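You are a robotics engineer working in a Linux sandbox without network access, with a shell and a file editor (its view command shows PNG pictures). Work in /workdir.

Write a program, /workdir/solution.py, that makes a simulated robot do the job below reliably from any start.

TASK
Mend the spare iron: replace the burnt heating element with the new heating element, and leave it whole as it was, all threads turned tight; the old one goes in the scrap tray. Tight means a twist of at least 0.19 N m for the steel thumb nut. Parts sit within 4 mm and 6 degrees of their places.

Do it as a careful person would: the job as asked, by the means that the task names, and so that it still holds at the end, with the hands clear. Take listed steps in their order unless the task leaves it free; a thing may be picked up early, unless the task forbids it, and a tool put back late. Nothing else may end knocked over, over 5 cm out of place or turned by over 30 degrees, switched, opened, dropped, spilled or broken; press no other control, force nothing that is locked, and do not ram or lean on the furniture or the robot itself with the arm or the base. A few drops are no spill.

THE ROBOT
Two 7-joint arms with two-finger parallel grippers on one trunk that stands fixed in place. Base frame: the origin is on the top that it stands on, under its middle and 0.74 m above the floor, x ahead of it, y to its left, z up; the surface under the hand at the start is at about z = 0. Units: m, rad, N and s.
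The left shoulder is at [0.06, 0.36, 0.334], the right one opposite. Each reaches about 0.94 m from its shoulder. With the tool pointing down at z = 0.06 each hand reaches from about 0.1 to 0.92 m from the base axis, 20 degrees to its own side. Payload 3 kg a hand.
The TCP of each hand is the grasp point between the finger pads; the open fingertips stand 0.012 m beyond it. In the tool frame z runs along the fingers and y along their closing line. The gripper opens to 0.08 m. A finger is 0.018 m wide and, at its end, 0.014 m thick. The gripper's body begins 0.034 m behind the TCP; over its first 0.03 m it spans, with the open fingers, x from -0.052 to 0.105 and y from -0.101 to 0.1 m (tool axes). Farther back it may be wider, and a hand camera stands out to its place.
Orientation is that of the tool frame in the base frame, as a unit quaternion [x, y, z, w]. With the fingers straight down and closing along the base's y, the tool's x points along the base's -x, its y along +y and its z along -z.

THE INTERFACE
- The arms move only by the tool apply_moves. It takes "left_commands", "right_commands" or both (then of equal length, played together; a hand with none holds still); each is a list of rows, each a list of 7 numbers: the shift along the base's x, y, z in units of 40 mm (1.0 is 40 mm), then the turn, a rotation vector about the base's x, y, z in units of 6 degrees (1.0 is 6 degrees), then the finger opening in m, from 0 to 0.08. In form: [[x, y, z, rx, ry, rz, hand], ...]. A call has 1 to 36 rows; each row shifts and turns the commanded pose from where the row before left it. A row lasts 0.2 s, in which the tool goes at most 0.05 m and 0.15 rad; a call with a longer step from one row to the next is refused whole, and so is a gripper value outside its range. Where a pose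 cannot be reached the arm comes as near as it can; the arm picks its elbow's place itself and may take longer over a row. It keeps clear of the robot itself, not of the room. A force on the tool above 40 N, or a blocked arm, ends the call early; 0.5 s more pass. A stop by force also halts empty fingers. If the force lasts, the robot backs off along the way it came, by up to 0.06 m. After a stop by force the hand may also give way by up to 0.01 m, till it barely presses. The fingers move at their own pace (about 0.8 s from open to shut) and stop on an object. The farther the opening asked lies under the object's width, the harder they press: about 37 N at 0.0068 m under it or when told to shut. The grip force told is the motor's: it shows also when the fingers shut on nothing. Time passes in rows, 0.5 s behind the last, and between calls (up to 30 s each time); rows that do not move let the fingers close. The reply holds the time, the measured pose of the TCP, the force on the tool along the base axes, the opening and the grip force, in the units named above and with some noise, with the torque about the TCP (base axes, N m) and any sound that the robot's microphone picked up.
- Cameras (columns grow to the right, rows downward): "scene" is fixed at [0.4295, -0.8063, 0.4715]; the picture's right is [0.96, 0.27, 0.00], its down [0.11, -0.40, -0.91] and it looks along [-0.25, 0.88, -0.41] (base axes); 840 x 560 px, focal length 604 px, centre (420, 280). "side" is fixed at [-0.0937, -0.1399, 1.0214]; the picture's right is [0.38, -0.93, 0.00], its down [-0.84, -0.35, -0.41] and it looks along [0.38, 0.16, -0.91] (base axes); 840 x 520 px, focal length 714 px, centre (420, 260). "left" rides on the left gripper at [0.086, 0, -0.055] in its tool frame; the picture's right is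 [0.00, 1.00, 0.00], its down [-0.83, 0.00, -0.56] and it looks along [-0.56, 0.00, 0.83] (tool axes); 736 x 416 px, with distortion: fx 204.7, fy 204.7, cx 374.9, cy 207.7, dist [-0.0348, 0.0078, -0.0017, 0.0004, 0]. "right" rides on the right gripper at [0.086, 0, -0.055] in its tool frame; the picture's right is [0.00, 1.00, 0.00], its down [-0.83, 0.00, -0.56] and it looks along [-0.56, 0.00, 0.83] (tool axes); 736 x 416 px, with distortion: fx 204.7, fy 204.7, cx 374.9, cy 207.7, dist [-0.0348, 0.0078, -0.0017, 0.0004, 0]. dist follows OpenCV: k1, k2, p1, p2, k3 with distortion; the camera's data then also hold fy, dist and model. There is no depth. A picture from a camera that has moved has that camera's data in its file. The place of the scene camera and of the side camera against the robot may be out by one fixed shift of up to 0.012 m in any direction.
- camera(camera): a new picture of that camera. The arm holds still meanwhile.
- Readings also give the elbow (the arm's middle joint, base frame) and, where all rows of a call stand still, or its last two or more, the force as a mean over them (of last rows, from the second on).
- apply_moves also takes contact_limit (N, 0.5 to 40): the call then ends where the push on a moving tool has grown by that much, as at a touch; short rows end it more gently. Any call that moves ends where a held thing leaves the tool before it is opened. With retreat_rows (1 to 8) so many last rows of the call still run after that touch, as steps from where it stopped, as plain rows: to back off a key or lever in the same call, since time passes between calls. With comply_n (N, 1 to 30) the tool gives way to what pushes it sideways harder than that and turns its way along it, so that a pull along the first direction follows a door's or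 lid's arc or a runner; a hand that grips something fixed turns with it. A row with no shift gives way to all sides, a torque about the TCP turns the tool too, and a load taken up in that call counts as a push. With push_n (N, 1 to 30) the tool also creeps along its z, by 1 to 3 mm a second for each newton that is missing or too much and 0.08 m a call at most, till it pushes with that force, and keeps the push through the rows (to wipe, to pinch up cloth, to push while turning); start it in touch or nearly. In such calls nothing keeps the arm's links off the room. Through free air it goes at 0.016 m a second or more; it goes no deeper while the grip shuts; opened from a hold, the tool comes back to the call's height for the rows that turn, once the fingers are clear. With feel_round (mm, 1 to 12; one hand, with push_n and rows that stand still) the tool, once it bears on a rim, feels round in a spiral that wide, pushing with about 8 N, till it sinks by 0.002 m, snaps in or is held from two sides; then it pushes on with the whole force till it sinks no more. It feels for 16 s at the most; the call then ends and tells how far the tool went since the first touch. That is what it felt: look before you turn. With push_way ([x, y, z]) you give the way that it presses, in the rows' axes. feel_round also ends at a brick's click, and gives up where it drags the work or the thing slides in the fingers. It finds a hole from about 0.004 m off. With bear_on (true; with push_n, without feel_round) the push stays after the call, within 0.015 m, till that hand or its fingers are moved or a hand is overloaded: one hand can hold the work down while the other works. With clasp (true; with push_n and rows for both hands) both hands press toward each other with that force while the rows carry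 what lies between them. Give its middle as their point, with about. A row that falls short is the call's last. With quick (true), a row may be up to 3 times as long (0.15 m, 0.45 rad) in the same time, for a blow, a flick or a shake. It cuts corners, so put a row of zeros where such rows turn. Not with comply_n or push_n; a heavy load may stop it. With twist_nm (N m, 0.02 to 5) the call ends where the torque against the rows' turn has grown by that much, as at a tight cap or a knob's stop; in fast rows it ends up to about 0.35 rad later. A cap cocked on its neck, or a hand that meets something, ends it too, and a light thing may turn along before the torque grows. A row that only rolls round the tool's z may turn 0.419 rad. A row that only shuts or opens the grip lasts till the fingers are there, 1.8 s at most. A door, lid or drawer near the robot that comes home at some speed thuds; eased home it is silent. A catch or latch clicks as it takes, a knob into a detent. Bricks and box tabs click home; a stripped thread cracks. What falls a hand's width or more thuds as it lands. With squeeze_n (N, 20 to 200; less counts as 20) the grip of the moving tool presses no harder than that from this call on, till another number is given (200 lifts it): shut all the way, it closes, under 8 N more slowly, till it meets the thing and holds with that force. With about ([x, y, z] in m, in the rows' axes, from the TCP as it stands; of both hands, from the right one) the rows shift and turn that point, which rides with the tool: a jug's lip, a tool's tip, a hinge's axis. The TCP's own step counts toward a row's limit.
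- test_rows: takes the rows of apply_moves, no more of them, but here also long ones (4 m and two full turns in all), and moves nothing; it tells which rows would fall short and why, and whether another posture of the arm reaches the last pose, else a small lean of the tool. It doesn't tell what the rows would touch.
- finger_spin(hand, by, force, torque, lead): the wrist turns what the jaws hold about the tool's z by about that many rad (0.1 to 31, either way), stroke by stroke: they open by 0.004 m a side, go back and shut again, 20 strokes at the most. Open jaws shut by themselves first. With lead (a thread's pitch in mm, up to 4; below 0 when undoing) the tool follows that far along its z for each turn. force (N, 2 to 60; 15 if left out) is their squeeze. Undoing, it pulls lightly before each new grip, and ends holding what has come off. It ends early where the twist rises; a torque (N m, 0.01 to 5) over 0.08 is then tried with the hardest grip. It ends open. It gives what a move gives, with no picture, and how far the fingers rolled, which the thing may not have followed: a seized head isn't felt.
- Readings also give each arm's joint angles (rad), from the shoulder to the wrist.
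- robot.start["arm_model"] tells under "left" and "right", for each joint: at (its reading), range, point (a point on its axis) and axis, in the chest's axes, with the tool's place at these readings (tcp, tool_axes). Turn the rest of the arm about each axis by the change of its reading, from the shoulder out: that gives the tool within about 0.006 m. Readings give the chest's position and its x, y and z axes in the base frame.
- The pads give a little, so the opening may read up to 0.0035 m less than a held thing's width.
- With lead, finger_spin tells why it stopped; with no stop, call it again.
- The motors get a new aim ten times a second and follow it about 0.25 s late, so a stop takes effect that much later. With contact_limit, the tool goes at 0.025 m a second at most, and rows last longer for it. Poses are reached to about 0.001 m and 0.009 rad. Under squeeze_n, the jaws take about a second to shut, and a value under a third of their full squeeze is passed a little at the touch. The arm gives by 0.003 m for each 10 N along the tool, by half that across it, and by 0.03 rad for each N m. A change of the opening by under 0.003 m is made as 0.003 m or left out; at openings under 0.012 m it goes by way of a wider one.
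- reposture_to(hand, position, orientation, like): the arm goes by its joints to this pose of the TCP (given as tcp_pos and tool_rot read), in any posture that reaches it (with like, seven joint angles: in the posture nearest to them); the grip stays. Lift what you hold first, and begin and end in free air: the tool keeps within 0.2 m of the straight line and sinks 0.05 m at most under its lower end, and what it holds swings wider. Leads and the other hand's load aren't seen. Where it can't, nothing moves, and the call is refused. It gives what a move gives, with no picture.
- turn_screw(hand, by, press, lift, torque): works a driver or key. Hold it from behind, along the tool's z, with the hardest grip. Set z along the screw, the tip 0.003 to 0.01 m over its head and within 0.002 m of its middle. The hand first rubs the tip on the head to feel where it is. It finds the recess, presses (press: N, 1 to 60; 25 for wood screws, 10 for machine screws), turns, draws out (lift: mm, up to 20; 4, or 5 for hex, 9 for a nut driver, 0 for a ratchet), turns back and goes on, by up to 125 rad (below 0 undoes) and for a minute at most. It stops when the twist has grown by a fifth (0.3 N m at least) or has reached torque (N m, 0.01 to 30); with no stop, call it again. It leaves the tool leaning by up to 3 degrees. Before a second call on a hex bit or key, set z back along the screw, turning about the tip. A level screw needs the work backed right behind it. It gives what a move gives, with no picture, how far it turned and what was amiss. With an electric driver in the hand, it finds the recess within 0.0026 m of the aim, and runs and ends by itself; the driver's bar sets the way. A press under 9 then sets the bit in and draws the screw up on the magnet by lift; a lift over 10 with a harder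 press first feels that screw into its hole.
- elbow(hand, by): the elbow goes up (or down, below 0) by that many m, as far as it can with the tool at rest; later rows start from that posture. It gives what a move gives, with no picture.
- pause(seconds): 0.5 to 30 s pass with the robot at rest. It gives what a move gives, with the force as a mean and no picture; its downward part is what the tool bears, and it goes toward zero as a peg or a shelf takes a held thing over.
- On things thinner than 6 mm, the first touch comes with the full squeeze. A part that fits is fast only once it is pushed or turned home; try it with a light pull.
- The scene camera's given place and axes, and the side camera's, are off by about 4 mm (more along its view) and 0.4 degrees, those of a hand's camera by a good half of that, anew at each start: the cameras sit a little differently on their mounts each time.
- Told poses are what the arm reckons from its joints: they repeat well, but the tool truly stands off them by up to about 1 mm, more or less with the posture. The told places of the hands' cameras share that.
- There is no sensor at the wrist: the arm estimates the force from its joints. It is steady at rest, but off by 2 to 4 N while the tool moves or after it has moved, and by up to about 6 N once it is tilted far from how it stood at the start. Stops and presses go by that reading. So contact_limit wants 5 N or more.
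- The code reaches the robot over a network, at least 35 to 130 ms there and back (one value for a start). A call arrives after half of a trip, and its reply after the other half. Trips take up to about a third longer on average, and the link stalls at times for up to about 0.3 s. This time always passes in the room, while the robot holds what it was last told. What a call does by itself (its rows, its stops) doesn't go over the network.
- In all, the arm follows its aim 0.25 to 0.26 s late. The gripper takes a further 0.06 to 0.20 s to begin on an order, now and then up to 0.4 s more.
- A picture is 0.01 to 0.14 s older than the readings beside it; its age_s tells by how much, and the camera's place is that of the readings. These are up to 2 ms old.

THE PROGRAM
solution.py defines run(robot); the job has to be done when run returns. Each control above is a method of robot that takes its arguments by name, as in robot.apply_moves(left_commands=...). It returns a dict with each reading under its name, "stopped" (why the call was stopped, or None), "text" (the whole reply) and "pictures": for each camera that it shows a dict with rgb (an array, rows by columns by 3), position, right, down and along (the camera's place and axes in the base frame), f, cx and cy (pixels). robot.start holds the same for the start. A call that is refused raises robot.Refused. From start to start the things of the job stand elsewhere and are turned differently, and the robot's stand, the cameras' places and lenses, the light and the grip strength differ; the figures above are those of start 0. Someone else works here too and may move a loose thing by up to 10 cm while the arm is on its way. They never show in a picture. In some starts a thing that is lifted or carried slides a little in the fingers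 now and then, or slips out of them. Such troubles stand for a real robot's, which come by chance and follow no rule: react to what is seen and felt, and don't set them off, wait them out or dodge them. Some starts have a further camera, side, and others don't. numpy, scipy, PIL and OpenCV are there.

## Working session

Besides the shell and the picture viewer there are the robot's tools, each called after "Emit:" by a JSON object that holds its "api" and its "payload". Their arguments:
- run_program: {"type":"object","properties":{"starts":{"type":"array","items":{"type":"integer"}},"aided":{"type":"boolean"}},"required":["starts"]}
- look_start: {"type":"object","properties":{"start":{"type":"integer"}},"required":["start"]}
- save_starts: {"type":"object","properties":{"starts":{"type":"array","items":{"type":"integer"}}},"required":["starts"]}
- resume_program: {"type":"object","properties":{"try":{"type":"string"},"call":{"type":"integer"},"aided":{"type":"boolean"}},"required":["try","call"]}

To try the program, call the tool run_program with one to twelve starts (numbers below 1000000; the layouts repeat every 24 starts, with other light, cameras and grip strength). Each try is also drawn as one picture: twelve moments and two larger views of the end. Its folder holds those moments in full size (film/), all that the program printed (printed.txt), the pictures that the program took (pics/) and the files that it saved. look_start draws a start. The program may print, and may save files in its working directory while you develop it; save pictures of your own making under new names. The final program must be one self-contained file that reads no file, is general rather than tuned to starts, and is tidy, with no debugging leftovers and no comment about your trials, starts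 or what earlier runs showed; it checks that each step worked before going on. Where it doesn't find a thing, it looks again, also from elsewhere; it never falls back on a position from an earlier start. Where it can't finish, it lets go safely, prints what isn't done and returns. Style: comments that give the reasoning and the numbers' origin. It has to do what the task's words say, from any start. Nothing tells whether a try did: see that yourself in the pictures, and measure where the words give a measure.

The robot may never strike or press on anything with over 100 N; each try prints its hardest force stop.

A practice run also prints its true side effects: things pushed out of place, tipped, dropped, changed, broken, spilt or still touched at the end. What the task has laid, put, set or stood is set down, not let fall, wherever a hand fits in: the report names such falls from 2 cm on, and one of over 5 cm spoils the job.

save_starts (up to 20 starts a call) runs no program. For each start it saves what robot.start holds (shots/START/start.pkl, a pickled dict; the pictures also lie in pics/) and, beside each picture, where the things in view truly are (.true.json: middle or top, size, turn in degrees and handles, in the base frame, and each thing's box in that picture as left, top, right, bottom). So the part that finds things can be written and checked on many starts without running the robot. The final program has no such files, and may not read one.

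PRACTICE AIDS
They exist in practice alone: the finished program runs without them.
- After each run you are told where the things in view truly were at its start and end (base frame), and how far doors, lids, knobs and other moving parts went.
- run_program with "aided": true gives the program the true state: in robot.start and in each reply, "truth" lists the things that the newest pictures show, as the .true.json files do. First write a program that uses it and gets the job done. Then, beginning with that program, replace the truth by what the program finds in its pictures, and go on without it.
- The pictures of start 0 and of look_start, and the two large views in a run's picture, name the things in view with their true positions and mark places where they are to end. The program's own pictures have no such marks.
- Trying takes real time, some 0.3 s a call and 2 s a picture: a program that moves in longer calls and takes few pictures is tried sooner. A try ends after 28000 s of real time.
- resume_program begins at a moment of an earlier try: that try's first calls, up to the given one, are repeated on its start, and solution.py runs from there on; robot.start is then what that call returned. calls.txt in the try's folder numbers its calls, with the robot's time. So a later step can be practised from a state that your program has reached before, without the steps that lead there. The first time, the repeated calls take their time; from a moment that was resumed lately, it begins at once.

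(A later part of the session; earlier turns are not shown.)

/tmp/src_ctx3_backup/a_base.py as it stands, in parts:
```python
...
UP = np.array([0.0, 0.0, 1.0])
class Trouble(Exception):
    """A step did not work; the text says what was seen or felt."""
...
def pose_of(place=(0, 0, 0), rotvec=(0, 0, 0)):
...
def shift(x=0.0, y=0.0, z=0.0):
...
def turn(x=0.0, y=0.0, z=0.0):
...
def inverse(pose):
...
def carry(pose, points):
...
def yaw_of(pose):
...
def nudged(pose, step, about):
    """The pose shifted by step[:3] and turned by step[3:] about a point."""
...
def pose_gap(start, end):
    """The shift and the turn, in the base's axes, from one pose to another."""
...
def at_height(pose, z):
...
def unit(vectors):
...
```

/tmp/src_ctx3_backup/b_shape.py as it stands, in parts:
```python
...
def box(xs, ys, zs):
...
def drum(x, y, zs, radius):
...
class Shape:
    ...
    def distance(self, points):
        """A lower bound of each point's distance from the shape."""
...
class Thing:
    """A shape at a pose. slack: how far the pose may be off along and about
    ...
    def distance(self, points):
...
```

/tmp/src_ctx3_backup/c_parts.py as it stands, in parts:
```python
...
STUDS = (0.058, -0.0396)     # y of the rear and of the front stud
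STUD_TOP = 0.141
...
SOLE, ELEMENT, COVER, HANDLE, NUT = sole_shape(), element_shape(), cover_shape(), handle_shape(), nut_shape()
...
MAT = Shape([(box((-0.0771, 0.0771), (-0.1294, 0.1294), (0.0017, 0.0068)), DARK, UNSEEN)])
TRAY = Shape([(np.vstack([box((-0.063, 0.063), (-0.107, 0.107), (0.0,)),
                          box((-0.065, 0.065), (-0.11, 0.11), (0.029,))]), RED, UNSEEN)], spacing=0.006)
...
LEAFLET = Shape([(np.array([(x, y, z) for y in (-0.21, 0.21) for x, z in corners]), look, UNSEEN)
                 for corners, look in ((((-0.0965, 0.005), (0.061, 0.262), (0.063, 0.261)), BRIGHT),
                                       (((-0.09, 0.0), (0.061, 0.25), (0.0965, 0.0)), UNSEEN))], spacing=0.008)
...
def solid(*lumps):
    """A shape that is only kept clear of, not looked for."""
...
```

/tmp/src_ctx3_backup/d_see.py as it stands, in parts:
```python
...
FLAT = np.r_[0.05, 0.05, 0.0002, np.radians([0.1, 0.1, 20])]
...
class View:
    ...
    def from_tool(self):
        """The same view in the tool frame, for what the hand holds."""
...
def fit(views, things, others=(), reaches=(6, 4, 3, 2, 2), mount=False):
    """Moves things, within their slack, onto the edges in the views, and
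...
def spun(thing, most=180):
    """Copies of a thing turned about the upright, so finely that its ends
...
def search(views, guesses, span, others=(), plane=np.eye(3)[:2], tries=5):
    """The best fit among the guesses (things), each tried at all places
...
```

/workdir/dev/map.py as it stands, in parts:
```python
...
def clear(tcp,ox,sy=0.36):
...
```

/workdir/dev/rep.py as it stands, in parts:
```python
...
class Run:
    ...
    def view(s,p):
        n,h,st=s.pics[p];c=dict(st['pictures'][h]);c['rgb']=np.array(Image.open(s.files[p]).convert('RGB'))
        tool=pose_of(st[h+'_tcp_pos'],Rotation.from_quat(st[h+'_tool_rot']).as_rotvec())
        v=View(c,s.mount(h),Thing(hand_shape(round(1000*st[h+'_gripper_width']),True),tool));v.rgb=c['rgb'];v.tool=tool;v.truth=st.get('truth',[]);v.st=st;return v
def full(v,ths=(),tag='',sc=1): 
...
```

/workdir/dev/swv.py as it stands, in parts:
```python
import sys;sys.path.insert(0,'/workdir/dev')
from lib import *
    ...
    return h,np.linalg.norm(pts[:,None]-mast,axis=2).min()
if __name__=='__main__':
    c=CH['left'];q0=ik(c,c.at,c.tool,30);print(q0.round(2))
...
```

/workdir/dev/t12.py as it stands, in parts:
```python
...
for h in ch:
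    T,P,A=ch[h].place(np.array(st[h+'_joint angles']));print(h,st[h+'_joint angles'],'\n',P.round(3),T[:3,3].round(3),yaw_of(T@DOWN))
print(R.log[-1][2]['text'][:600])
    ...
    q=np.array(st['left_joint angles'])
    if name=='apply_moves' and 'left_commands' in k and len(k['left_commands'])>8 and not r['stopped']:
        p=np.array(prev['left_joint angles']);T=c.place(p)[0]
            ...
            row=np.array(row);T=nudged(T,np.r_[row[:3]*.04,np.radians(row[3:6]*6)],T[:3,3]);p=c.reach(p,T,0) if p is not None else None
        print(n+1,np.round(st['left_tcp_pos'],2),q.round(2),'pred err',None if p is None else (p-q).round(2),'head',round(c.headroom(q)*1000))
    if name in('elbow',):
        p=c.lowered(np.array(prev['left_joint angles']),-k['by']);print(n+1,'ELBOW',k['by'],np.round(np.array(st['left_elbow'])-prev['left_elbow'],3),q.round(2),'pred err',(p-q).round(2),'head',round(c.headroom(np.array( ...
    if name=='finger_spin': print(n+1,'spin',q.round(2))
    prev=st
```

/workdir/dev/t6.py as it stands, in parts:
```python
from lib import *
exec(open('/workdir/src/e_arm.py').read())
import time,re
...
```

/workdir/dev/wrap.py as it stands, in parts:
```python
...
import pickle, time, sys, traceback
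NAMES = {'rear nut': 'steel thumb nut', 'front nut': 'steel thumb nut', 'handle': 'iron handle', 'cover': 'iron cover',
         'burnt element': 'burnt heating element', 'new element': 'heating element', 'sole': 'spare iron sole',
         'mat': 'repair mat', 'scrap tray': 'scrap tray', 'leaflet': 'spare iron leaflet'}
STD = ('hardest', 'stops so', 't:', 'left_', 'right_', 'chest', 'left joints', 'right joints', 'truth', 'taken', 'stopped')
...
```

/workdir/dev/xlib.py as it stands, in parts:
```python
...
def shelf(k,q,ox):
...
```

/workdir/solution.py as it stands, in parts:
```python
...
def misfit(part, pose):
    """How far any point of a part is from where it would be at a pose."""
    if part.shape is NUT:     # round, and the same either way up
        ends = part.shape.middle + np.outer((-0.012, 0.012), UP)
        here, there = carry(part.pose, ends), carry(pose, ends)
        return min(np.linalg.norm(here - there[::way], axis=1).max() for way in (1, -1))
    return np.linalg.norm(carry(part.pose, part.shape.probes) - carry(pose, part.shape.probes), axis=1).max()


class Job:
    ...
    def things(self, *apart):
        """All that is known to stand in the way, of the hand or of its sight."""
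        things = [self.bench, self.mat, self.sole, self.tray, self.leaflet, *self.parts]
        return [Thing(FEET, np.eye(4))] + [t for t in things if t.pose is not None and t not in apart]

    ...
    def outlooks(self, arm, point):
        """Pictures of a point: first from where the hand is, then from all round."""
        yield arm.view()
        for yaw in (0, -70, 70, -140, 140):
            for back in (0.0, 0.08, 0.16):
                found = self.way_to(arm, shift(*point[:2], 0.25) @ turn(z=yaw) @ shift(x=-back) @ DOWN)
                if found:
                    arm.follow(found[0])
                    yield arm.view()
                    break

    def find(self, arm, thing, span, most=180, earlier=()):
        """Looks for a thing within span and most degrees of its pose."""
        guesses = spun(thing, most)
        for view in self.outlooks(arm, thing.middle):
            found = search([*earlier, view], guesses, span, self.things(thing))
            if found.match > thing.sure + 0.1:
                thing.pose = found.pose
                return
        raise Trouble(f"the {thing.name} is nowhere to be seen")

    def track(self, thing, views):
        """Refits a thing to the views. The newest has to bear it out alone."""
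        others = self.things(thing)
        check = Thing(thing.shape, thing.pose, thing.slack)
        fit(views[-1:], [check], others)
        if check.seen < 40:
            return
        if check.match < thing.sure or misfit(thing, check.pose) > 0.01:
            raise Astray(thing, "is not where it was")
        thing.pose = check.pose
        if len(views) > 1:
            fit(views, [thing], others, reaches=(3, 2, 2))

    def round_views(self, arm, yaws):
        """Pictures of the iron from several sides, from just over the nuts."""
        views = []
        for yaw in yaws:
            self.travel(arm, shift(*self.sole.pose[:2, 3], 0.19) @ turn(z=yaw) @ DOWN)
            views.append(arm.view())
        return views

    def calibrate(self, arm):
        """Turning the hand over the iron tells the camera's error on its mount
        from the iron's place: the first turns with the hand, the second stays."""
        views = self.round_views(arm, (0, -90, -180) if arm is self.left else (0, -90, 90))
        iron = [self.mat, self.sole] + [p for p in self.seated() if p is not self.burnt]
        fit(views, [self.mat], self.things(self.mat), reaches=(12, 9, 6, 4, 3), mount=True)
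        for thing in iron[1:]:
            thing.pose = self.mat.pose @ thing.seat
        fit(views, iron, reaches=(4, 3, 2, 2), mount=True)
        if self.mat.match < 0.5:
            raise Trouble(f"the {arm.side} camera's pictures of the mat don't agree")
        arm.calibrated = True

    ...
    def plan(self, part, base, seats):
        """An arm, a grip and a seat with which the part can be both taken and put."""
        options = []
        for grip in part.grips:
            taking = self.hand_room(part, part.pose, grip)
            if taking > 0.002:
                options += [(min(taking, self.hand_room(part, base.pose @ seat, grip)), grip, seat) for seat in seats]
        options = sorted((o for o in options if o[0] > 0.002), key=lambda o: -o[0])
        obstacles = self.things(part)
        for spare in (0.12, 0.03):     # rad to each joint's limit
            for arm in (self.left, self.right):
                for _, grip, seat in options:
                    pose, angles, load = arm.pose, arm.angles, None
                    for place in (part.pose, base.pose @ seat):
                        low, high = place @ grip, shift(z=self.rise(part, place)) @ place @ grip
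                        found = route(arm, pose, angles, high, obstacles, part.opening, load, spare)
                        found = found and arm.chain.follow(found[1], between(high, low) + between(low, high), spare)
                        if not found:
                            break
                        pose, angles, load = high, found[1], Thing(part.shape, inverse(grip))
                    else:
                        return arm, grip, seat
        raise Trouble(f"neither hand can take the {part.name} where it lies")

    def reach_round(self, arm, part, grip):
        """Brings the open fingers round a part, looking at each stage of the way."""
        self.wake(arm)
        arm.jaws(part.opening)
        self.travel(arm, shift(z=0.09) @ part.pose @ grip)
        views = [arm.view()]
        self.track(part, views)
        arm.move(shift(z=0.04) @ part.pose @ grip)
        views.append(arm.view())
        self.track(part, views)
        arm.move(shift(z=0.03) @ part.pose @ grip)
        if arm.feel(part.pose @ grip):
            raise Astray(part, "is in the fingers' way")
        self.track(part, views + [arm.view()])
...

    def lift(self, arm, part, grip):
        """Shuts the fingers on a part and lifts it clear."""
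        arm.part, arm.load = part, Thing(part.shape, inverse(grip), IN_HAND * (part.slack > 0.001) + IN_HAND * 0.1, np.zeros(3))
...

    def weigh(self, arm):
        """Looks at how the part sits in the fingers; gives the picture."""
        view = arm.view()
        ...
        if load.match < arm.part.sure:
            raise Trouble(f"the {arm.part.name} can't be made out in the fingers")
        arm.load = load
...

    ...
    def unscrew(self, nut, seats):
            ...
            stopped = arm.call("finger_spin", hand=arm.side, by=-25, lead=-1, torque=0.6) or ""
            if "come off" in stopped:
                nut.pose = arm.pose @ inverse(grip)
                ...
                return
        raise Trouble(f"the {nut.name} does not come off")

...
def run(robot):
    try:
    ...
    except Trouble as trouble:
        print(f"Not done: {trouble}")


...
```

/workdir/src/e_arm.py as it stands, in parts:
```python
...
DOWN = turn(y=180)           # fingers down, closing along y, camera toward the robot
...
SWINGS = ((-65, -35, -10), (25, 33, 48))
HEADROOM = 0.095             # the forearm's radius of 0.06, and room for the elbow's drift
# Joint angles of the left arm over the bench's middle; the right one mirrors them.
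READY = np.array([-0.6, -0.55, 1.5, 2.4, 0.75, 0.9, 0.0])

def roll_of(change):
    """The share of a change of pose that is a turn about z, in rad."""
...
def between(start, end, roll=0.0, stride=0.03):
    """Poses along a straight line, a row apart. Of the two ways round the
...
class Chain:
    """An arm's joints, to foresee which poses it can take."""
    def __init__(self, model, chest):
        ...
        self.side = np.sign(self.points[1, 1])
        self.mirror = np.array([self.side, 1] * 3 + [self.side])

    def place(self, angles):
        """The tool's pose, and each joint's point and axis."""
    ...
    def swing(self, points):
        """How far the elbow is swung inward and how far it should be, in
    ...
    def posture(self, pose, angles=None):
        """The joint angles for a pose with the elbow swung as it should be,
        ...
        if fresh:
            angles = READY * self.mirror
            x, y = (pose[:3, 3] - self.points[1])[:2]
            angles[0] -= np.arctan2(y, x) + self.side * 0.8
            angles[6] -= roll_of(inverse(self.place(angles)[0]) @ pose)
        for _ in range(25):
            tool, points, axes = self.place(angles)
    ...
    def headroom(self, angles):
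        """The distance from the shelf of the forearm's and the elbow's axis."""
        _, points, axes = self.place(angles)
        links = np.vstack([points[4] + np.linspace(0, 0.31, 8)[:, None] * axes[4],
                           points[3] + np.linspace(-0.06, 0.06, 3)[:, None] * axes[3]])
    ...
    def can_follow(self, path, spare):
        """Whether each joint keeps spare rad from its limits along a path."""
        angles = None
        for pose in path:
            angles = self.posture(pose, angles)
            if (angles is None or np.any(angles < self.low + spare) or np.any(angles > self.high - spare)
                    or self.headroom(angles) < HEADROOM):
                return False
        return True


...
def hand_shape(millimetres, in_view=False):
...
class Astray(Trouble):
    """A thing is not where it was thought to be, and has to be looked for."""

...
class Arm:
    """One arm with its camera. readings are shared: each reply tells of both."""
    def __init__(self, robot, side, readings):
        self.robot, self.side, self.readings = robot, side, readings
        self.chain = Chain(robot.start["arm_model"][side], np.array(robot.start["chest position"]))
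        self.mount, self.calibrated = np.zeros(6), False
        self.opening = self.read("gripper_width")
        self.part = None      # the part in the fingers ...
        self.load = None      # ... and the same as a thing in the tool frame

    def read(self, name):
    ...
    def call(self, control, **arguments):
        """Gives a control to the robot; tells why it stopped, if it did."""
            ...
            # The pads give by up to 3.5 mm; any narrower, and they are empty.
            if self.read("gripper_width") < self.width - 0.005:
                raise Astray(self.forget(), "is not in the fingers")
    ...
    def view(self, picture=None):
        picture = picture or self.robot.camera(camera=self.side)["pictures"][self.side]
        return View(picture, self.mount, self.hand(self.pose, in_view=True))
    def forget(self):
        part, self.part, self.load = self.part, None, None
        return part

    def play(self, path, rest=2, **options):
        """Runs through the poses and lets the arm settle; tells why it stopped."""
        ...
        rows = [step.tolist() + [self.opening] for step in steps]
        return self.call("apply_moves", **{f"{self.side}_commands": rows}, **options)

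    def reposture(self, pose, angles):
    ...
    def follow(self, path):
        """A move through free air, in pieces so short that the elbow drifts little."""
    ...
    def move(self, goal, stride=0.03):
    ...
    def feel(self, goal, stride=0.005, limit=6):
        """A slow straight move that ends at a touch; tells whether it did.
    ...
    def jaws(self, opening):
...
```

```bash
cd /workdir; python3 - <<'E'
import re
p='src/e_arm.py';s=open(p).read()
s=s.replace('''# Joint angles of the left arm over the bench's middle; the right one mirrors them.
READY = np.array([-0.6, -0.55, 1.5, 2.4, 0.75, 0.9, 0.0])''','''# Joint angles of either arm in such a posture, with the wrist straight ahead.
AHEAD = np.array([-1.5, -0.55, 1.5, 2.4, 0.75, 0.9, 0.0])''')
s=s.replace('''        self.mirror = np.array([self.side, 1] * 3 + [self.side])
''','')
s=s.replace('''            angles = READY * self.mirror
            x, y = (pose[:3, 3] - self.points[1])[:2]
            angles[0] -= np.arctan2(y, x) + self.side * 0.8
            angles[6] -= roll_of(inverse(self.place(angles)[0]) @ pose)
''','''            angles = AHEAD.copy()
            x, y = (pose[:3, 3] - self.points[1])[:2]
            angles[0] -= self.side * np.arctan2(y, x)
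            angles[6] -= self.side * roll_of(inverse(self.place(angles)[0]) @ pose)
''')
s=s.replace("np.linspace(0, 0.31, 8)[:, None] * axes[4],","np.linspace(0, 0.31, 8)[:, None] * axes[4] * self.side,")
s=s.replace('''        """Whether each joint keeps spare rad from its limits along a path."""
        angles = None
        for pose in path:
            angles = self.posture(pose, angles)
            if (angles is None or np.any(angles < self.low + spare) or np.any(angles > self.high - spare)
                    or self.headroom(angles) < HEADROOM):
                return False
        return True
''','''        """Whether each joint keeps spare rad from its limits along a path, and
        the arm clear of the shelf. A tight start may be left, but not kept."""
        angles, least = None, None
        for pose in path:
            angles = self.posture(pose, angles)
            if angles is None:
                return False
            room = np.append(np.minimum(angles - self.low, self.high - angles) - spare, self.headroom(angles) - HEADROOM)
            least = np.minimum(room - 0.01, 0) if least is None else least
            if np.any(room < least):
                return False
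        return room.min() >= 0
''')
s=s.replace("HEADROOM = 0.095 ","HEADROOM = 0.09  ")
s=s.replace('''        self.part = None      # the part in the fingers ...
        self.load = None      # ... and the same as a thing in the tool frame
''','''        # The part in the fingers, the same as a thing in the tool frame, and its grip.
        self.part = self.load = self.grip = None
''')
s=s.replace("< self.width - 0.005","< self.grip.width - 0.005")
s=s.replace('''        part, self.part, self.load = self.part, None, None
''','''        part, self.part, self.load, self.grip = self.part, None, None, None
''')
open(p,'w').write(s)
E
cat > src/f_bench.py <<'E'
# ---------------------------------------------------------------------------
# The bench: what stands where, and ways for the hand between those things.
# ---------------------------------------------------------------------------

# The workplace round the repair mat, in the base's axes: the bench's ends,
# the wall behind it, and the laundry tub and cloth dish at its right end.
BENCH_X, BENCH_Y = (-0.39, 0.41), (-0.6, 0.6)
ROOM = solid(box((0.41, 0.5), (-0.8, 0.8), (0.0, 0.5)),
             box((0.01, 0.3), (-0.595, -0.395), (0.0, 0.085)),
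             box((0.03, 0.28), (-0.58, -0.41), (0.0, 0.145)),
             box((-0.15, 0.02), (-0.62, -0.42), (0.0, 0.06)))
# The feet and shoulders of the robot's arms, and its camera mast, in the base frame.
FEET = solid(*(drum(0.06, y, zs, radius) for y in (-0.36, 0.36)
               for zs, radius in (((0.0, 0.25), 0.1), ((0.25, 0.42), 0.135))),
             box((-0.08, 0.085), (-0.05, 0.05), (0.0, 0.1)), drum(0, 0, (0.0, 0.5), 0.03))


def clearance(thing, obstacles, enough=0.04):
    """How near a thing comes to any of the obstacles, up to enough."""
    probes, middle = carry(thing.pose, thing.shape.probes), thing.middle
    for other in obstacles:
        if other.distance(middle) < thing.shape.radius + enough:
            enough = min(enough, other.distance(probes).min())
            if other.shape.radius < 0.2:     # a stud can pass between the probes of the hand
                enough = min(enough, thing.distance(carry(other.pose, other.shape.probes)).min())
    return enough


def route(arm, start, goal, obstacles, opening=None, load=None):
    """A path from start to goal: up, across and down, in a bow if need be; or None."""

    def room(pose):
        moving = [arm.hand(pose, opening)] + ([Thing(load.shape, pose @ load.pose)] if load else [])
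        return min(clearance(thing, obstacles, 0.015) for thing in moving)

    ends = [arm.chain.posture(pose) for pose in (start, goal)]
    if ends[0] is None or not arm.chain.can_follow([goal], 0.02):
        return None
    # The wrist's joint can't go all the way round, so it sets the way of the roll.
    roll = arm.chain.side * (ends[0][6] - ends[1][6])
    # Straight up and down, the hand is sure to a millimetre. Going across, it
    # cuts corners, and needs 12 mm.
    least = min(room(start), 0.003) - 0.001
    a, b = start[:3, 3], goal[:3, 3]
    side = unit(np.cross(UP, b - a))
    bows = (0.0, 0.06, -0.06, 0.12, -0.12) if np.linalg.norm((b - a)[:2]) > 0.1 else (0.0,)
    for height in sorted({max(a[2], b[2], z) for z in (0.0, 0.1, 0.14, 0.18, 0.22, 0.26)}):
        first, last = at_height(start, height), at_height(goal, height)
        up, down = (between(p, q) if p[2, 3] != q[2, 3] else [] for p, q in ((start, first), (last, goal)))
        if min(room(first), room(last)) < 0.012 or any(room(pose) < least for pose in up + down):
            continue
        straight = between(first, last, roll, stride=0.025)
        share = np.arange(1, len(straight) + 1) / len(straight)
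        for bow in bows:
            across = [pose_of(side * bow * np.sin(np.pi * k)) @ pose for k, pose in zip(share, straight)]
            # A row at rest keeps each corner sharp.
            path = up + up[-1:] + across + across[-1:] * bool(down) + down
            if all(room(pose) >= 0.012 for pose in across) and arm.chain.can_follow([start] + path, 0.02):
                return path
    return None


def parking_places(parts, obstacles, origin):
    """A place for each part on the free left end of the bench. The biggest
    chooses first; it and its hand then count as obstacles for the rest."""
    spots = np.array([(x, y, 0) for x in np.arange(0.0, 0.4, 0.015) for y in np.arange(0.15, 0.6, 0.015)]) + origin
    # With the tool down, the left arm works well this far from its shoulder.
    spots = spots[np.abs(np.linalg.norm(spots[:, :2] - (0.06, 0.36), axis=1) - 0.525) < 0.2]
    taken, places = [], {}
    for part in parts:
        best, grip = (-1.0, None), part.grips[0]
        hand = hand_shape(round(1000 * grip.opening))
        for yaw in part.parking_yaws:
            pose = turn(z=yaw) @ part.upright
            points = carry(pose, part.shape.probes[::2]) + spots[:, None]
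            room = np.min([other.distance(points).min(axis=1) for other in obstacles + taken], axis=0)
            # The bench's edge gets more room: what falls there is lost.
            room = np.minimum(room, origin[1] + BENCH_Y[1] - points[..., 1].max(axis=1) - 0.02)
            good = np.argsort(-room)[:120]
            points = carry(pose @ grip.pose, hand.probes[::3]) + spots[good, None]
            room = np.minimum(room[good], np.min([other.distance(points).min(axis=1) for other in obstacles], axis=0))
            worth = room.clip(None, 0.028) - 0.02 * np.linalg.norm(spots[good] - origin, axis=1)
            if worth.max() > best[0]:
                best = (worth.max(), pose_of(spots[good[worth.argmax()]]) @ pose, room[worth.argmax()])
        if best[2] < 0.005:
            raise Trouble(f"there is no room to lay the {part.name} aside")
        places[part.name] = best[1]
        taken += [Thing(solid(part.shape.probes), best[1]), Thing(hand, best[1] @ grip.pose)]
    return places


class Grip:
    """A tool pose in a part's own frame, and the part's width between the fingers."""

    def __init__(self, pose, width):
        self.pose, self.width, self.opening = pose, width, min(width + 0.018, 0.08)


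class Part(Thing):
    """A thing of the job. grips: the best first; makeshifts: grips that only
    serve to lay it better; seat: its pose in the iron; entry: how far over its
    seat it first meets the sole or the studs."""

    def __init__(self, name, shape, slack=FLAT, grips=(), makeshifts=(), seat=np.eye(4), entry=0.0, parking_yaws=(0,)):
        super().__init__(shape, None, slack)
        self.name, self.grips, self.makeshifts = name, list(grips), list(makeshifts)
        self.seat, self.entry, self.parking_yaws = seat, entry, parking_yaws
        self.upright = self.lying(np.eye(4))

    def lying(self, attitude):
        """The pose that lays it on the bench so, with its middle over the origin."""
        x, y, _ = carry(attitude, self.shape.middle)
        return shift(-x, -y, -carry(attitude, self.shape.vertices)[:, 2].min()) @ attitude


def make_parts():
    # The fingers reach 14 mm beyond the TCP, so each grip takes the top 12 to
    # 24 mm of the part and stays clear of what lies under it.
    grips = [Grip(shift(z=0.141) @ turn(z=yaw) @ DOWN, 0.0245) for yaw in (0, -90, 90, 180, -45, 45)]
    nuts = [Part(f"{end} nut", NUT, FLAT * [1, 1, 1, 1, 1, 1e-3], grips, seat=shift(y=y), entry=0.015,
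                 parking_yaws=range(-135, 46, 45)) for end, y in zip(("rear", "front"), STUDS)]
    grips = [Grip(shift(0, 0.009, 0.114) @ turn(z=yaw) @ DOWN, 0.030) for yaw in (-90, 90)]
    handle = Part("handle", HANDLE, FLAT, grips, entry=0.089, parking_yaws=range(-30, 151, 30))
    # The studs stand higher than the hand's body and camera while it holds the
    # knob. Turned 35 degrees off their line, it lets both pass beside it.
    grips = [Grip(shift(0, 0.009, 0.068) @ turn(z=yaw) @ DOWN, 0.031) for yaw in (-55, -125, 55, 125)]
    cover = Part("cover", COVER, FLAT, grips, entry=0.092, parking_yaws=range(-75, 121, 15))
    # The block lies only 30 mm behind the rear stud. Taken near one end, with
    # the hand leaning out that way, it lets the stud pass beside the body.
    grips = [Grip(shift(side * 0.02, 0.0876, 0.046) @ turn(y=side * lean) @ turn(z=90 - 90 * side * way) @ DOWN, 0.0146)
             for way in (1, -1) for lean in (22, 32) for side in (1, -1)]
    # Where that hand has no room, the block can be taken upright, across or
    # by its ends, or the tube by one leg.
    makeshifts = [Grip(shift(0, 0.0876, 0.044) @ turn(z=yaw) @ DOWN, 0.0146) for yaw in (0, 180)]
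    makeshifts += [Grip(shift(0, 0.0876, 0.046) @ turn(x=lean) @ turn(z=yaw) @ DOWN, 0.0684)
                   for lean in (0, 20, -20) for yaw in (-90, 90)]
    makeshifts += [Grip(shift(x, y, 0.0335) @ turn(z=yaw) @ DOWN, 0.009)
                   for y in (0.045, 0.012) for x in (-0.032, 0.032) for yaw in (-90, 90)]
    # An element may lie aslant, with one end on the spare part board.
    aslant = np.r_[0.05, 0.05, 0.004, np.radians([4, 4, 20])]
    elements = [Part(f"{age} element", ELEMENT, aslant, grips, makeshifts, entry=0.012) for age in ("burnt", "new")]
    return nuts, handle, cover, *elements


E
cat > src/g_job.py <<'E'
# ---------------------------------------------------------------------------
# The job.
# ---------------------------------------------------------------------------

# An arm that is not needed waits folded at its own side, the elbow behind it.
RESTING = np.array([-0.5, -0.8, -0.55, 2.75, -0.4, 1.15, 0.0])
# Where an arm takes up its work, high over the bench.
READY = {"left": shift(0.3, 0.0, 0.27) @ DOWN, "right": shift(0.33, -0.14, 0.27) @ DOWN}
SURE = 0.35        # the match from which a thing counts as seen; true fits give 0.6 to 0.95
THREAD = 0.006     # a nut takes the thread this far over its seat; the pitch is 1 mm
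# What can slide between the pads, in the tool's axes: along and about x, y and z.
IN_HAND = np.r_[0.004, 0.0005, 0.004, np.radians([1.5, 8, 3])]


def misfit(part, pose):
    """How far any point of a part is from where it would be at a pose."""
    # A nut is round, so only its axis counts.
    points = np.outer((0.122, 0.147), UP) if part.shape is NUT else part.shape.probes
    return np.linalg.norm(carry(part.pose, points) - carry(pose, points), axis=1).max()


class Job:
    def __init__(self, robot):
        self.start, readings = robot.start, dict(robot.start)
        self.left, self.right = (Arm(robot, side, readings) for side in ("left", "right"))
        self.arm = None       # only one arm is over the bench at a time
        self.nuts, self.handle, self.cover, self.burnt, self.new = make_parts()
        self.parts = [*self.nuts, self.handle, self.cover, self.burnt, self.new]
        self.mat, self.sole = Part("mat", MAT), Part("sole", SOLE)
        self.tray, self.leaflet = Part("scrap tray", TRAY), Part("leaflet", LEAFLET)
        self.bench = Thing(ROOM, None)

    def things(self, *apart):
        """All that is known to stand in the way, of the hand or of its sight."""
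        # The tray is drawn solid, so it has to be left out for what lies in it.
        apart += (self.tray,) * (self.burnt in apart)
        things = [self.bench, self.mat, self.sole, self.tray, self.leaflet, *self.parts]
        return [Thing(FEET, np.eye(4))] + [t for t in things if t.pose is not None and t not in apart]

    def seated(self):
        return [p for p in self.parts if p.pose is not None and misfit(p, self.sole.pose @ p.seat) < 0.008]

    # -- Moving about --------------------------------------------------------

    def way_to(self, goal):
        arm = self.arm
        return route(arm, arm.pose, goal, self.things(arm.part), load=arm.load)

    def travel(self, goal):
        path = self.way_to(goal)
        if not path:
            raise Trouble(f"the {self.arm.side} hand has no clear way to {goal[:3, 3].round(3)}")
        self.arm.follow(path)

    def wake(self, arm):
        """Sends the other arm to rest and brings this one over the bench."""
        if arm is self.arm:
            return
        if self.arm:
            self.travel(READY[self.arm.side])
        other = self.right if arm is self.left else self.left
        other.reposture(other.chain.place(RESTING)[0], RESTING)
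        arm.reposture(READY[arm.side], arm.chain.posture(READY[arm.side]))
        self.arm = arm
        if not arm.calibrated and self.sole.pose is not None:
            self.calibrate()

    # -- Looking -------------------------------------------------------------

    def outlooks(self, point):
        """Pictures of a point: first from where the hand is, then from all round."""
        yield self.arm.view()
        for yaw in (0, -70, 70, -140, 140):
            for back in (0.0, 0.08, 0.16):
                path = self.way_to(shift(*point[:2], 0.24) @ turn(z=yaw) @ shift(x=-back) @ DOWN)
                if path:
                    self.arm.follow(path)
                    yield self.arm.view()
                    break

    def find(self, thing, span, most=180, earlier=()):
        """Looks for a thing within span and most degrees of its pose."""
        guesses = spun(thing, most)
        for view in self.outlooks(thing.middle):
            found = search([*earlier, view], guesses, span, self.things(thing))
            if found.match > SURE + 0.1:
                thing.pose = found.pose
                return
        raise Trouble(f"the {thing.name} is nowhere to be seen")

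    def track(self, thing, views):
        """Refits a thing to the views. The newest has to bear it out alone."""
        others = self.things(thing)
        check = Thing(thing.shape, thing.pose, thing.slack)
        fit(views[-1:], [check], others)
        if check.seen < 40:
            return
        if check.match < SURE or misfit(thing, check.pose) > 0.01:
            raise Astray(thing, "is not where it was")
        thing.pose = check.pose
        if len(views) > 1:
            fit(views, [thing], others, reaches=(3, 2, 2))

    def round_views(self, yaws):
        """Pictures of the iron from several sides, from just over the nuts."""
        views = []
        for yaw in yaws:
            self.travel(shift(*self.sole.pose[:2, 3], 0.19) @ turn(z=yaw * self.arm.chain.side) @ DOWN)
            views.append(self.arm.view())
        return views

    def calibrate(self):
        """Turning the hand over the iron tells the camera's error on its mount
        from the iron's place: the first turns with the hand, the second stays."""
        views = self.round_views((0, -90, -180))
        seated = self.seated()
        iron = [self.mat, self.sole] + [p for p in seated if p is not self.burnt]
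        on_mat = [inverse(self.mat.pose) @ thing.pose for thing in iron]
        fit(views, [self.mat], self.things(self.mat), reaches=(12, 9, 6, 4, 3), mount=True)
        for thing, pose in zip(iron, on_mat):
            thing.pose = self.mat.pose @ pose
        fit(views, iron, reaches=(4, 3, 2, 2), mount=True)
        if self.mat.match < 0.5:
            raise Trouble(f"the {self.arm.side} camera's pictures of the mat don't agree")
        self.arm.calibrated = True

    def survey(self):
        first = self.left.view(self.start["pictures"]["left"])
        # Back and down first: that takes the forearms away from the shelf.
        for arm in (self.left, self.right):
            x, y, _ = arm.pose[:3, 3]
            arm.play(between(arm.pose, shift(max(x - 0.08, 0.36), y, 0.29) @ DOWN))
        self.wake(self.left)
        self.mat.pose = shift(0.3, -0.05)
        self.find(self.mat, 0.18, 90)
        # The mat looks the same both ways round; the cover's outline does not.
        view = self.arm.view()
        ways = [Thing(COVER, self.mat.pose @ turn(z=yaw), FLAT) for yaw in (0, 180)]
        for way in ways:
            fit([view], [way], [Thing(HANDLE, way.pose)])
        self.mat.pose = self.mat.pose @ turn(z=0 if ways[0].match > ways[1].match else 180)
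        for thing in (self.sole, *self.nuts, self.handle, self.cover, self.burnt):
            thing.pose = self.mat.pose @ thing.seat
        self.bench.pose = pose_of(self.mat.pose[:3, 3])
        self.calibrate()
        self.burnt.pose = self.sole.pose
        self.travel(self.bench.pose @ shift(z=0.26) @ DOWN)
        # The leaflet stands behind the mat, the tray to its left, the spare to its right.
        self.leaflet.pose = self.bench.pose @ shift(x=0.28)
        self.find(self.leaflet, 0.18, 15, [first])
        self.tray.pose = self.bench.pose @ shift(0.05, 0.3)
        self.find(self.tray, 0.15, 90)
        self.travel(shift(0.33, self.bench.pose[1, 3] - 0.17, 0.22) @ turn(z=-30) @ DOWN)
        self.new.pose = self.bench.pose @ shift(0.05, -0.26, 0.008) @ self.new.upright
        self.find(self.new, 0.16)

    def recover(self, thing):
        """Backs off and finds a thing that has gone astray."""
        arm = self.arm
        if not arm.part:
            arm.jaws(min(arm.read("gripper_width") + 0.018, 0.08))
        arm.move(at_height(arm.pose, max(arm.pose[2, 3], 0.2)), stride=0.015)
        if thing in self.parts:
            thing.pose = shift(*thing.middle[:2], 0.002) @ turn(z=yaw_of(thing.pose)) @ thing.upright
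        self.find(thing, 0.15)

    # -- Planning ------------------------------------------------------------

    def above(self, part, pose):
        """The pose, straight up from this one, from which a part can go sideways."""
        on_iron = np.linalg.norm((carry(pose, part.shape.middle) - self.sole.middle)[:2]) < 0.07
        rise = max(STUD_TOP + 0.018 - carry(pose, part.shape.vertices)[:, 2].min(), 0.03) if on_iron else 0.05
        return shift(z=rise) @ pose

    def workable(self, arm, part, pose, grip, ease):
        """Whether the open hand can go down to a part at a pose. With ease 1
        it needs 7 mm of room and 0.17 rad to the joints' limits; with 0, 2 mm."""
        low, high = pose @ grip.pose, self.above(part, pose) @ grip.pose
        path, room = [high] + between(high, low, stride=0.02), 0.002 + 0.005 * ease
        hands = [arm.hand(step, grip.opening) for step in path[::-1]]
        return (carry(low, hands[0].shape.vertices)[:, 2].min() > 0.0005
                and all(arm.chain.can_follow([step], 0.02 + 0.15 * ease) for step in (low, high))
                and all(clearance(hand, self.things(part), room) >= room for hand in hands))

    def choose(self, arm, part, start, grip, goals, ease):
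        """The first of the goals to which a part in this grip can be carried."""
        load = Thing(part.shape, inverse(grip.pose))
        for base, seat in goals:
            pose = base.pose @ seat
            if self.workable(arm, part, pose, grip, ease) and route(
                    arm, start, self.above(part, pose) @ grip.pose, self.things(part), grip.width, load):
                return base, seat
        return None

    def stopovers(self, part):
        """Places where a part that lies awkwardly can be laid to be taken anew."""
        if part.shape is not ELEMENT:
            return []
        seats = [shift(x, -0.255) @ turn(z=yaw) @ part.upright for yaw in (0, 30, -30) for x in (0.06, 0.02, 0.1)]
        return [(self.bench, seat) for seat in seats if misfit(part, self.bench.pose @ seat) > 0.02
                and clearance(Thing(part.shape, self.bench.pose @ seat), self.things(part)) > 0.01]

    def plan(self, part, goals):
        """An arm and a grip with which a part can be both taken and put."""
        for places, grips in ((goals, part.grips), (self.stopovers(part), part.grips + part.makeshifts)):
            for ease in (1, 0):
                for arm in (self.left, self.right):
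                    start = arm.pose if arm is self.arm else READY[arm.side]
                    for grip in grips:
                        high = self.above(part, part.pose) @ grip.pose
                        if (self.workable(arm, part, part.pose, grip, ease)
                                and self.choose(arm, part, high, grip, places, ease)
                                and route(arm, start, high, self.things(), grip.opening)):
                            return arm, grip
        raise Trouble(f"neither hand can take the {part.name} where it lies")

    # -- Taking and putting --------------------------------------------------

    def reach_round(self, part, grip):
        """Brings the open fingers round a part, looking at each stage of the way."""
        arm = self.arm
        arm.jaws(grip.opening)
        self.travel(shift(z=0.05) @ part.pose @ grip.pose)
        views = [arm.view()]
        self.track(part, views)
        arm.move(shift(z=0.03) @ part.pose @ grip.pose)
        if arm.feel(part.pose @ grip.pose):
            raise Astray(part, "is in the fingers' way")
        self.track(part, views + [arm.view()])
        if np.linalg.norm(pose_gap(arm.pose, part.pose @ grip.pose)[:3]) > 0.0005:
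            arm.play([part.pose @ grip.pose])

    def lift(self, part, grip):
        """Shuts the fingers on a part and lifts it clear."""
        arm = self.arm
        arm.part, arm.grip, arm.load = part, grip, Thing(part.shape, inverse(grip.pose))
        arm.jaws(0.0)
        arm.move(self.above(part, part.pose) @ grip.pose, stride=0.012)
        self.weigh()

    def weigh(self):
        """Looks at how the part sits in the fingers; gives the picture."""
        arm = self.arm
        view = arm.view()
        load = Thing(arm.load.shape, arm.load.pose, IN_HAND, np.zeros(3))
        fit([view.from_tool()], [load])
        if load.match < SURE + 0.1:
            # It has slid, along the pads or about the line between them.
            turned = [Thing(load.shape, turn(y=angle) @ arm.load.pose, IN_HAND, np.zeros(3))
                      for angle in sorted(range(-40, 41, 4), key=abs)]
            load = search([view.from_tool()], turned, 0.02, plane=np.eye(3)[::2])
        if load.match < SURE:
            raise Trouble(f"the {arm.part.name} can't be made out in the fingers")
        arm.load = load
        arm.part.pose = arm.pose @ load.pose
        return view

    def lower(self, base, seat):
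        """Lowers the held part, by feel, from over its seat; tells whether it got there."""
        arm, part = self.arm, self.arm.part
        home = base.pose @ seat @ inverse(arm.load.pose)
        if base is not self.sole:
            # An element may come to rest on the spare part board, 8 mm high.
            arm.feel(shift(z=0.012) @ home)
            arm.feel(shift(z=-0.003) @ home, 0.003)
            return arm.pose[2, 3] - home[2, 3] < (0.011 if part.shape is ELEMENT else 0.004)
        entry = part.entry - seat[2, 3]
        if arm.feel(shift(z=entry + 0.005) @ home):
            return False
        if arm.feel(shift(z=entry - 0.006) @ home, 0.0015) and part.shape is not ELEMENT:
            # It stands on a stud's end: feel round for the bore.
            arm.play([], rest=4, push_n=8, feel_round=3, push_way=[0, 0, -1])
            if arm.pose[2, 3] - home[2, 3] > entry - 0.004:
                return False
        # The bores rub on the studs with a few newtons, so a firmer push is allowed.
        for _ in range(3):
            if arm.pose[2, 3] - home[2, 3] > 0.0015:
                arm.feel(at_height(arm.pose, home[2, 3] - 0.001), 0.004, limit=14)
        return arm.pose[2, 3] - home[2, 3] < 0.0025

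    def put(self, goals):
        """Carries the held part to one of its goals, and lets go once it rests there."""
        arm, part = self.arm, self.arm.part
        grip = Grip(inverse(arm.load.pose), arm.grip.width)
        direct = goals if arm.grip in part.grips else []
        choices = (self.choose(arm, part, arm.pose, grip, places, ease)
                   for places in (direct, self.stopovers(part)) for ease in (1, 0))
        base, seat = next(filter(None, choices), (None, None))
        if base is None:
            raise Trouble(f"the {part.name} can't be set down as it sits in the fingers")
        self.travel(self.above(part, base.pose @ seat) @ grip.pose)
        view = self.weigh()
        if base is not self.bench:
            self.track(base, [view])
        high = self.above(part, base.pose @ seat) @ inverse(arm.load.pose)
        arm.move(high)
        if not self.lower(base, seat):
            arm.move(at_height(arm.pose, high[2, 3]), stride=0.012)
            self.weigh()
            return
        self.weigh()
        arm.forget()
        arm.jaws(grip.opening)
        arm.move(shift(z=0.04) @ arm.pose)
        if base is not self.bench or part.shape is not ELEMENT:
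            part.pose = base.pose @ seat
        self.track(part, [arm.view()])

    def bring(self, part, goals, near):
        """Gets a part to within near of one of its goals: seats on a base."""
        for _ in range(12):
            try:
                if self.arm.part:
                    self.put(goals)
                elif min(misfit(part, base.pose @ seat) for base, seat in goals) < near:
                    return
                else:
                    arm, grip = self.plan(part, goals)
                    self.wake(arm)
                    self.reach_round(part, grip)
                    self.lift(part, grip)
            except Astray as astray:
                self.recover(astray.thing)
        raise Trouble(f"the {part.name} does not go where it belongs")

    # -- The steps -----------------------------------------------------------

    def unscrew(self, nut, goals):
        arm, grip = self.plan(nut, goals)
        self.wake(arm)
        self.reach_round(nut, grip)
        for _ in range(6):
            if "come off" in arm.call("finger_spin", hand=arm.side, by=-25, lead=-1, torque=0.6):
                nut.pose = arm.pose @ inverse(grip.pose)
                try:
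                    self.lift(nut, grip)
                except Astray:
                    self.recover(nut)
                return
        raise Trouble(f"the {nut.name} does not come off")

    def tighten(self, nut):
        arm = self.arm
        self.reach_round(nut, Grip(inverse(nut.pose) @ shift(*nut.middle[:2], nut.pose[2, 3] + 0.141) @ DOWN, 0.0245))
        for _ in range(5):
            if "twist" in arm.call("finger_spin", hand=arm.side, by=31, lead=1, torque=0.25):
                break
        arm.jaws(0.0425)
        arm.move(shift(z=0.04) @ arm.pose)
        nut.pose = self.sole.pose @ nut.seat
        self.track(nut, [arm.view()])

    def locate_sole(self):
        self.wake(self.left)
        self.track(self.sole, self.round_views((-90, 0)))

    def mend(self):
        self.survey()
        aside = [self.cover, self.handle, *self.nuts[::-1]]
        places = parking_places(aside, self.things(*aside), self.bench.pose[:3, 3])
        parked = {part: [(self.bench, inverse(self.bench.pose) @ places[part.name])] for part in aside}
        for part in aside[::-1]:
            if part in self.nuts:
                self.unscrew(part, parked[part])
            self.bring(part, parked[part], 0.015)
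        self.bring(self.burnt, [(self.tray, turn(z=yaw) @ shift(z=0.004) @ self.burnt.upright) for yaw in (0, 180)], 0.02)
        for part in (self.new, self.cover, self.handle):
            self.locate_sole()
            self.bring(part, [(self.sole, part.seat)], 0.004)
        for nut in self.nuts[::-1]:
            self.locate_sole()
            self.bring(nut, [(self.sole, shift(z=THREAD) @ nut.seat @ turn(z=yaw)) for yaw in (0, -90, 90, 180)], 0.003)
            self.tighten(nut)
        self.travel(READY[self.arm.side])


def run(robot):
    try:
        Job(robot).mend()
    except Trouble as trouble:
        print(f"Not done: {trouble}")
E
cat > dev/dry.py <<'E'
import sys,glob,time,traceback
sys.path.insert(0,'/workdir/dev')
from geo import start,things
exec(''.join(open(f).read() for f in sorted(glob.glob('/workdir/src/[a-z]_*.py'))),globals())
T=lambda t:pose_of((*t['centre'][:2],0))@turn(z=t['yaw']+90)
def jac(c,q):
    tool,p,a=c.place(q);return tool,np.hstack([np.cross(a,tool[:3,3]-p),a]).T
def reach(c,angles,pose):
    low=c.low.copy();low[3]=.11
    for _ in range(15):
        tool,J=jac(c,angles);gap=pose_gap(tool,pose)
        if np.abs(gap).max()<0.0005: return angles
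        for _ in range(2):
            step=J.T@np.linalg.solve(J@J.T+1e-4*np.eye(6),gap)
            stuck=(angles+step<low)|(angles+step>c.high)
            if not stuck.any():break
            J[:,stuck]=0
        angles=angles+step.clip(-.3,.3)
class Fake:
    class Refused(Exception):pass
    def __init__(s,i):
        s.start=start(i);s.st={k:v for k,v in s.start.items() if k not in('pictures','arm_model')}
        s.ch={h:Chain(s.start['arm_model'][h],np.array(s.start['chest position'])) for h in('left','right')}
        s.q={h:np.array(s.st[h+'_joint angles']) for h in s.ch}; s.rows=0;s.n=0;s.head=1;s.el=0;s.rp=0;s.drift=0;s.low=99
        for h in s.ch: s.upd(h)
    def upd(s,h):
        P=s.ch[h].place(s.q[h])[0];s.st[h+'_tcp_pos']=P[:3,3].tolist();s.st[h+'_tool_rot']=Rotation.from_matrix(P[:3,:3]).as_quat().tolist();s.st[h+'_joint angles']=s.q[h].tolist()
        s.st['stopped']=None;return dict(s.st)
    def apply_moves(s,**k):
        h='left' if 'left_commands' in k else 'right';rows=k[h+'_commands'];assert 0<len(rows)<=36,len(rows)
        c=s.ch[h];P=c.place(s.q[h])[0];s.n+=1
        for r in rows:
            r=np.array(r);d=np.r_[r[:3]*.04,np.radians(r[3:6]*6)];assert np.linalg.norm(d[:3])<=.05 and np.linalg.norm(d[3:])<=.15,d
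            P=nudged(P,d,P[:3,3]);q=reach(c,s.q[h],P);s.rows+=1
            if q is None: print('    short',h,P[:3,3].round(3),round(yaw_of(P)),s.q[h].round(2));break
            s.q[h]=q
            if s.n>2:
                s.head=min(s.head,c.headroom(q));a,b,_=c.swing(c.place(q)[1]);s.drift=max(s.drift,abs(a-b));s.low=min(s.low,a)
        s.st[h+'_gripper_width']=max(rows[-1][6],max([a.grip.width for a in(s.job.left,s.job.right) if a.part and a.side==h]+[0]))
        return s.upd(h)
    def elbow(s,hand,by):
        s.el+=1;c=s.ch[hand];s.q[hand]=c.posture(c.place(s.q[hand])[0],s.q[hand]);return s.upd(hand)
    def reposture_to(s,hand,position,orientation,like):
        s.rp+=1;s.q[hand]=np.array(like);return s.upd(hand)
    def finger_spin(s,hand,by,**k):
        r=s.upd(hand);r['stopped']='it has come off' if by<0 else 'the twist';return r
    def camera(s,camera): return {'pictures':{camera:s.start['pictures'][camera]}}
def make(i,moved={}):
    th=things(i);R=Fake(i);j=R.job=Job(R)
    tr={'mat':pose_of(np.array([*th['iron cover']['centre'][:2],0])-[0,.003,0]),'scrap tray':T(th['scrap tray']),'leaflet':T(th['spare iron leaflet']),
        'new element':T(th['heating element'])@shift(z=0.008)@j.new.upright}
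    for k,v in moved.items(): tr[k]=v(tr[k])
    def find(thing,*a,**k): thing.pose=tr[thing.name]
    j.find=find;j.track=lambda *a,**k:None;j.weigh=lambda *a:None;j.tr=tr
    def ffit(views,ths,*a,**k):
        for t in ths:t.match=0.9-abs(yaw_of(t.pose))/1000
    globals()['fit']=ffit
    plan=j.plan;j.out=[]
    def p(part,*a,**k):
        t=time.time();r=plan(part,*a,**k);j.out.append(f"{part.name[0]}:{r[0].side[0]}{(part.grips+part.makeshifts).index(r[1])}"+(f"({time.time()-t:.0f}s)" if time.time()-t>3 else ''));return r
    j.plan=p
    return R,j
def dry(i,verbose=False):
    R,j=make(i);t=time.time()
    try: j.mend();res='ok'
    except Trouble as e:
        res='FAIL '+str(e)
        if verbose: traceback.print_exc()
    print(i,' '.join(j.out),res,f'cpu {time.time()-t:.0f} calls {R.n} rows {R.rows} elbows {R.el} rp {R.rp} head {R.head*1000:.0f} drift {R.drift:.0f} low {R.low:.0f}',flush=True)
    return j
if __name__=='__main__':
    for i in map(int,sys.argv[1:]): dry(i,verbose=len(sys.argv)==2)
E
cd dev; export OMP_NUM_THREADS=1; python3 - <<'E'
from dry import *
R,j=make(0)
for a in(j.left,j.right):
    T_,p,_=a.chain.place(RESTING);print(T_.round(2),p[3].round(2),a.chain.swing(p)[:2],a.chain.headroom(RESTING),a.chain.posture(READY[a.side]).round(2))
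E
(python3 dry.py 0 1 2 3 4 5 6 7 8 9 10 11 > /tmp/d1 2>&1 &  python3 dry.py 12 13 14 15 16 17 18 19 20 21 22 23 > /tmp/d2 2>&1; wait); cat /tmp/d1 /tmp/d2
```

```text
[[-0.74 -0.67  0.01  0.22]
 [-0.67  0.74 -0.02  0.64]
 [ 0.   -0.02 -1.    0.31]
 [ 0.    0.    0.    1.  ]] [-0.12  0.31  0.6 ] (np.float64(-27.79033155070026), np.float64(48.0)) 0.20254240836525655 [-0.06 -0.49  1.02  2.51  0.51  0.97  0.59]
[[-0.74  0.67  0.01  0.22]
 [ 0.67  0.74  0.02 -0.64]
 [ 0.    0.02 -1.    0.31]
 [ 0.    0.    0.    1.  ]] [-0.12 -0.31  0.6 ] (np.float64(-27.796176808214344), np.float64(48.0)) 0.20246359340959014 [-0.05 -0.71  0.74  2.75  0.54  1.03  0.26]
0 r:l0 f:l0 h:l0 c:l0 b:l1 n:l1 c:l0 h:l0 f:l0 r:l0 ok cpu 15 calls 226 rows 1496 elbows 67 rp 3 head 68 drift 62 low -27
1 r:l0 f:l0 h:l0 c:l0 b:l0 n:l0 c:l0 h:l0 f:l0 r:l0 ok cpu 14 calls 212 rows 1389 elbows 62 rp 4 head 58 drift 34 low -2
2 r:l0 f:l0 h:l0 c:l0 b:l1 n:l11 n:l0 c:l0 h:l0 f:l0 r:l0 ok cpu 18 calls 236 rows 1545 elbows 65 rp 3 head 53 drift 40 low -6
3 r:l0 f:l0 h:l0 c:l0 b:l1 n:l0 c:l0 h:l0 f:l0 r:l0 ok cpu 15 calls 227 rows 1501 elbows 71 rp 3 head 60 drift 39 low -3
4 r:l0 f:l0 h:l0 c:l0 b:l1 n:l0 c:l0 h:l0 f:l0 r:l0 ok cpu 16 calls 229 rows 1521 elbows 69 rp 3 head 64 drift 38 low -0
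    short left [0.373 0.059 0.19 ] 25 [-1.18 -0.54  1.82  2.2  -2.64 -0.61  0.67]
5 r:l0 f:l0 h:l0 c:l0 b:l0 FAIL the left hand did not get to [ 0.349 -0.042  0.19 ]  cpu 15 calls 103 rows 654 elbows 36 rp 2 head 61 drift 39 low 6
6 r:l0 f:l0 h:l0 c:l0 b:l0 n:l5 c:l0 h:l0 f:l0 r:l0 ok cpu 17 calls 221 rows 1456 elbows 67 rp 3 head 65 drift 35 low 1
7 r:l0 f:l0 h:l0 c:l0 b:l0 n:r15 FAIL the right hand has no clear way to [ 0.235 -0.15   0.19 ] cpu 13 calls 109 rows 694 elbows 35 rp 4 head 77 drift 31 low 6
8 r:l0 f:l0 h:l0 c:l0 b:l0 FAIL neither hand can take the new element where it lies cpu 15 calls 107 rows 678 elbows 34 rp 3 head 65 drift 35 low -3
9 r:l0 f:l0 h:l0 c:l0 b:l0 n:l12 n:l0 c:l0 h:l0 f:l0 r:l0 ok cpu 14 calls 235 rows 1540 elbows 66 rp 4 head 66 drift 33 low -3
10 r:l0 f:l0 h:l0 c:l0 b:l1 n:l0 c:l0 h:l0 f:l0 r:l0 ok cpu 13 calls 222 rows 1477 elbows 71 rp 4 head 65 drift 37 low -2
11 r:l0 f:l0 h:l0 c:l0 b:l0 n:r0 c:l0 h:l0 f:l0 r:l0 ok cpu 14 calls 238 rows 1572 elbows 78 rp 8 head 52 drift 40 low -3
12 r:l0 f:l0 h:l0 c:l0 b:l0 n:l2 c:l0 h:l0 f:l0 r:l0 ok cpu 15 calls 220 rows 1457 elbows 65 rp 3 head 64 drift 35 low -6
13 r:l0 f:l0 h:l0 c:l0 b:l1 n:l0 c:l0 h:l0 f:l0 r:l0 ok cpu 14 calls 219 rows 1429 elbows 64 rp 3 head 60 drift 48 low -19
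14 r:l0 f:l0 h:l0 c:l0 b:l1 n:l0 c:l0 h:l0 f:l0 r:l0 ok cpu 16 calls 224 rows 1476 elbows 63 rp 2 head 56 drift 35 low 4
15 r:l0 f:l0 h:l0 c:l0 b:l0 n:l1 c:l0 h:l0 f:l0 r:l0 ok cpu 18 calls 225 rows 1473 elbows 71 rp 2 head 63 drift 36 low 9
16 r:l0 f:l0 h:l0 c:l0 b:l1 n:l0 c:l0 h:l0 f:l0 r:l0 ok cpu 17 calls 221 rows 1472 elbows 69 rp 2 head 59 drift 39 low 4
17 r:l0 f:l0 h:l0 c:l0 b:l0 n:l11 n:l0 c:l0 h:l0 f:l0 r:l0 ok cpu 16 calls 245 rows 1601 elbows 70 rp 4 head 47 drift 47 low -6
18 r:l0 f:l0 h:l0 c:l0 b:l1 n:l1 c:l0 h:l0 f:l0 r:l0 ok cpu 18 calls 232 rows 1517 elbows 72 rp 3 head 44 drift 50 low -2
19 r:l0 f:l0 h:l0 c:l0 b:l0 n:r0 c:l0 h:l0 f:l0 r:l0 ok cpu 13 calls 234 rows 1557 elbows 78 rp 7 head 39 drift 46 low -18
20 r:l0 f:l0 h:l0 c:l0 b:l1 n:l1 c:l0 h:l0 f:l0 r:l0 ok cpu 15 calls 224 rows 1486 elbows 69 rp 2 head 56 drift 38 low 5
21 r:l0 f:l0 h:l0 c:l0 b:l0 n:l0 c:l0 h:l0 f:l0 r:l0 ok cpu 13 calls 221 rows 1455 elbows 68 rp 2 head 62 drift 38 low 7
22 r:l0 f:l0 h:l0 c:l0 b:l0 n:r1 c:l0 h:l0 f:l0 r:l0 ok cpu 15 calls 233 rows 1554 elbows 78 rp 6 head 70 drift 34 low 5
23 r:l0 f:l0 h:l0 c:l0 b:l1 n:l5 c:l0 h:l0 f:l0 r:l0 ok cpu 15 calls 223 rows 1474 elbows 67 rp 2 head 54 drift 38 low 5
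```

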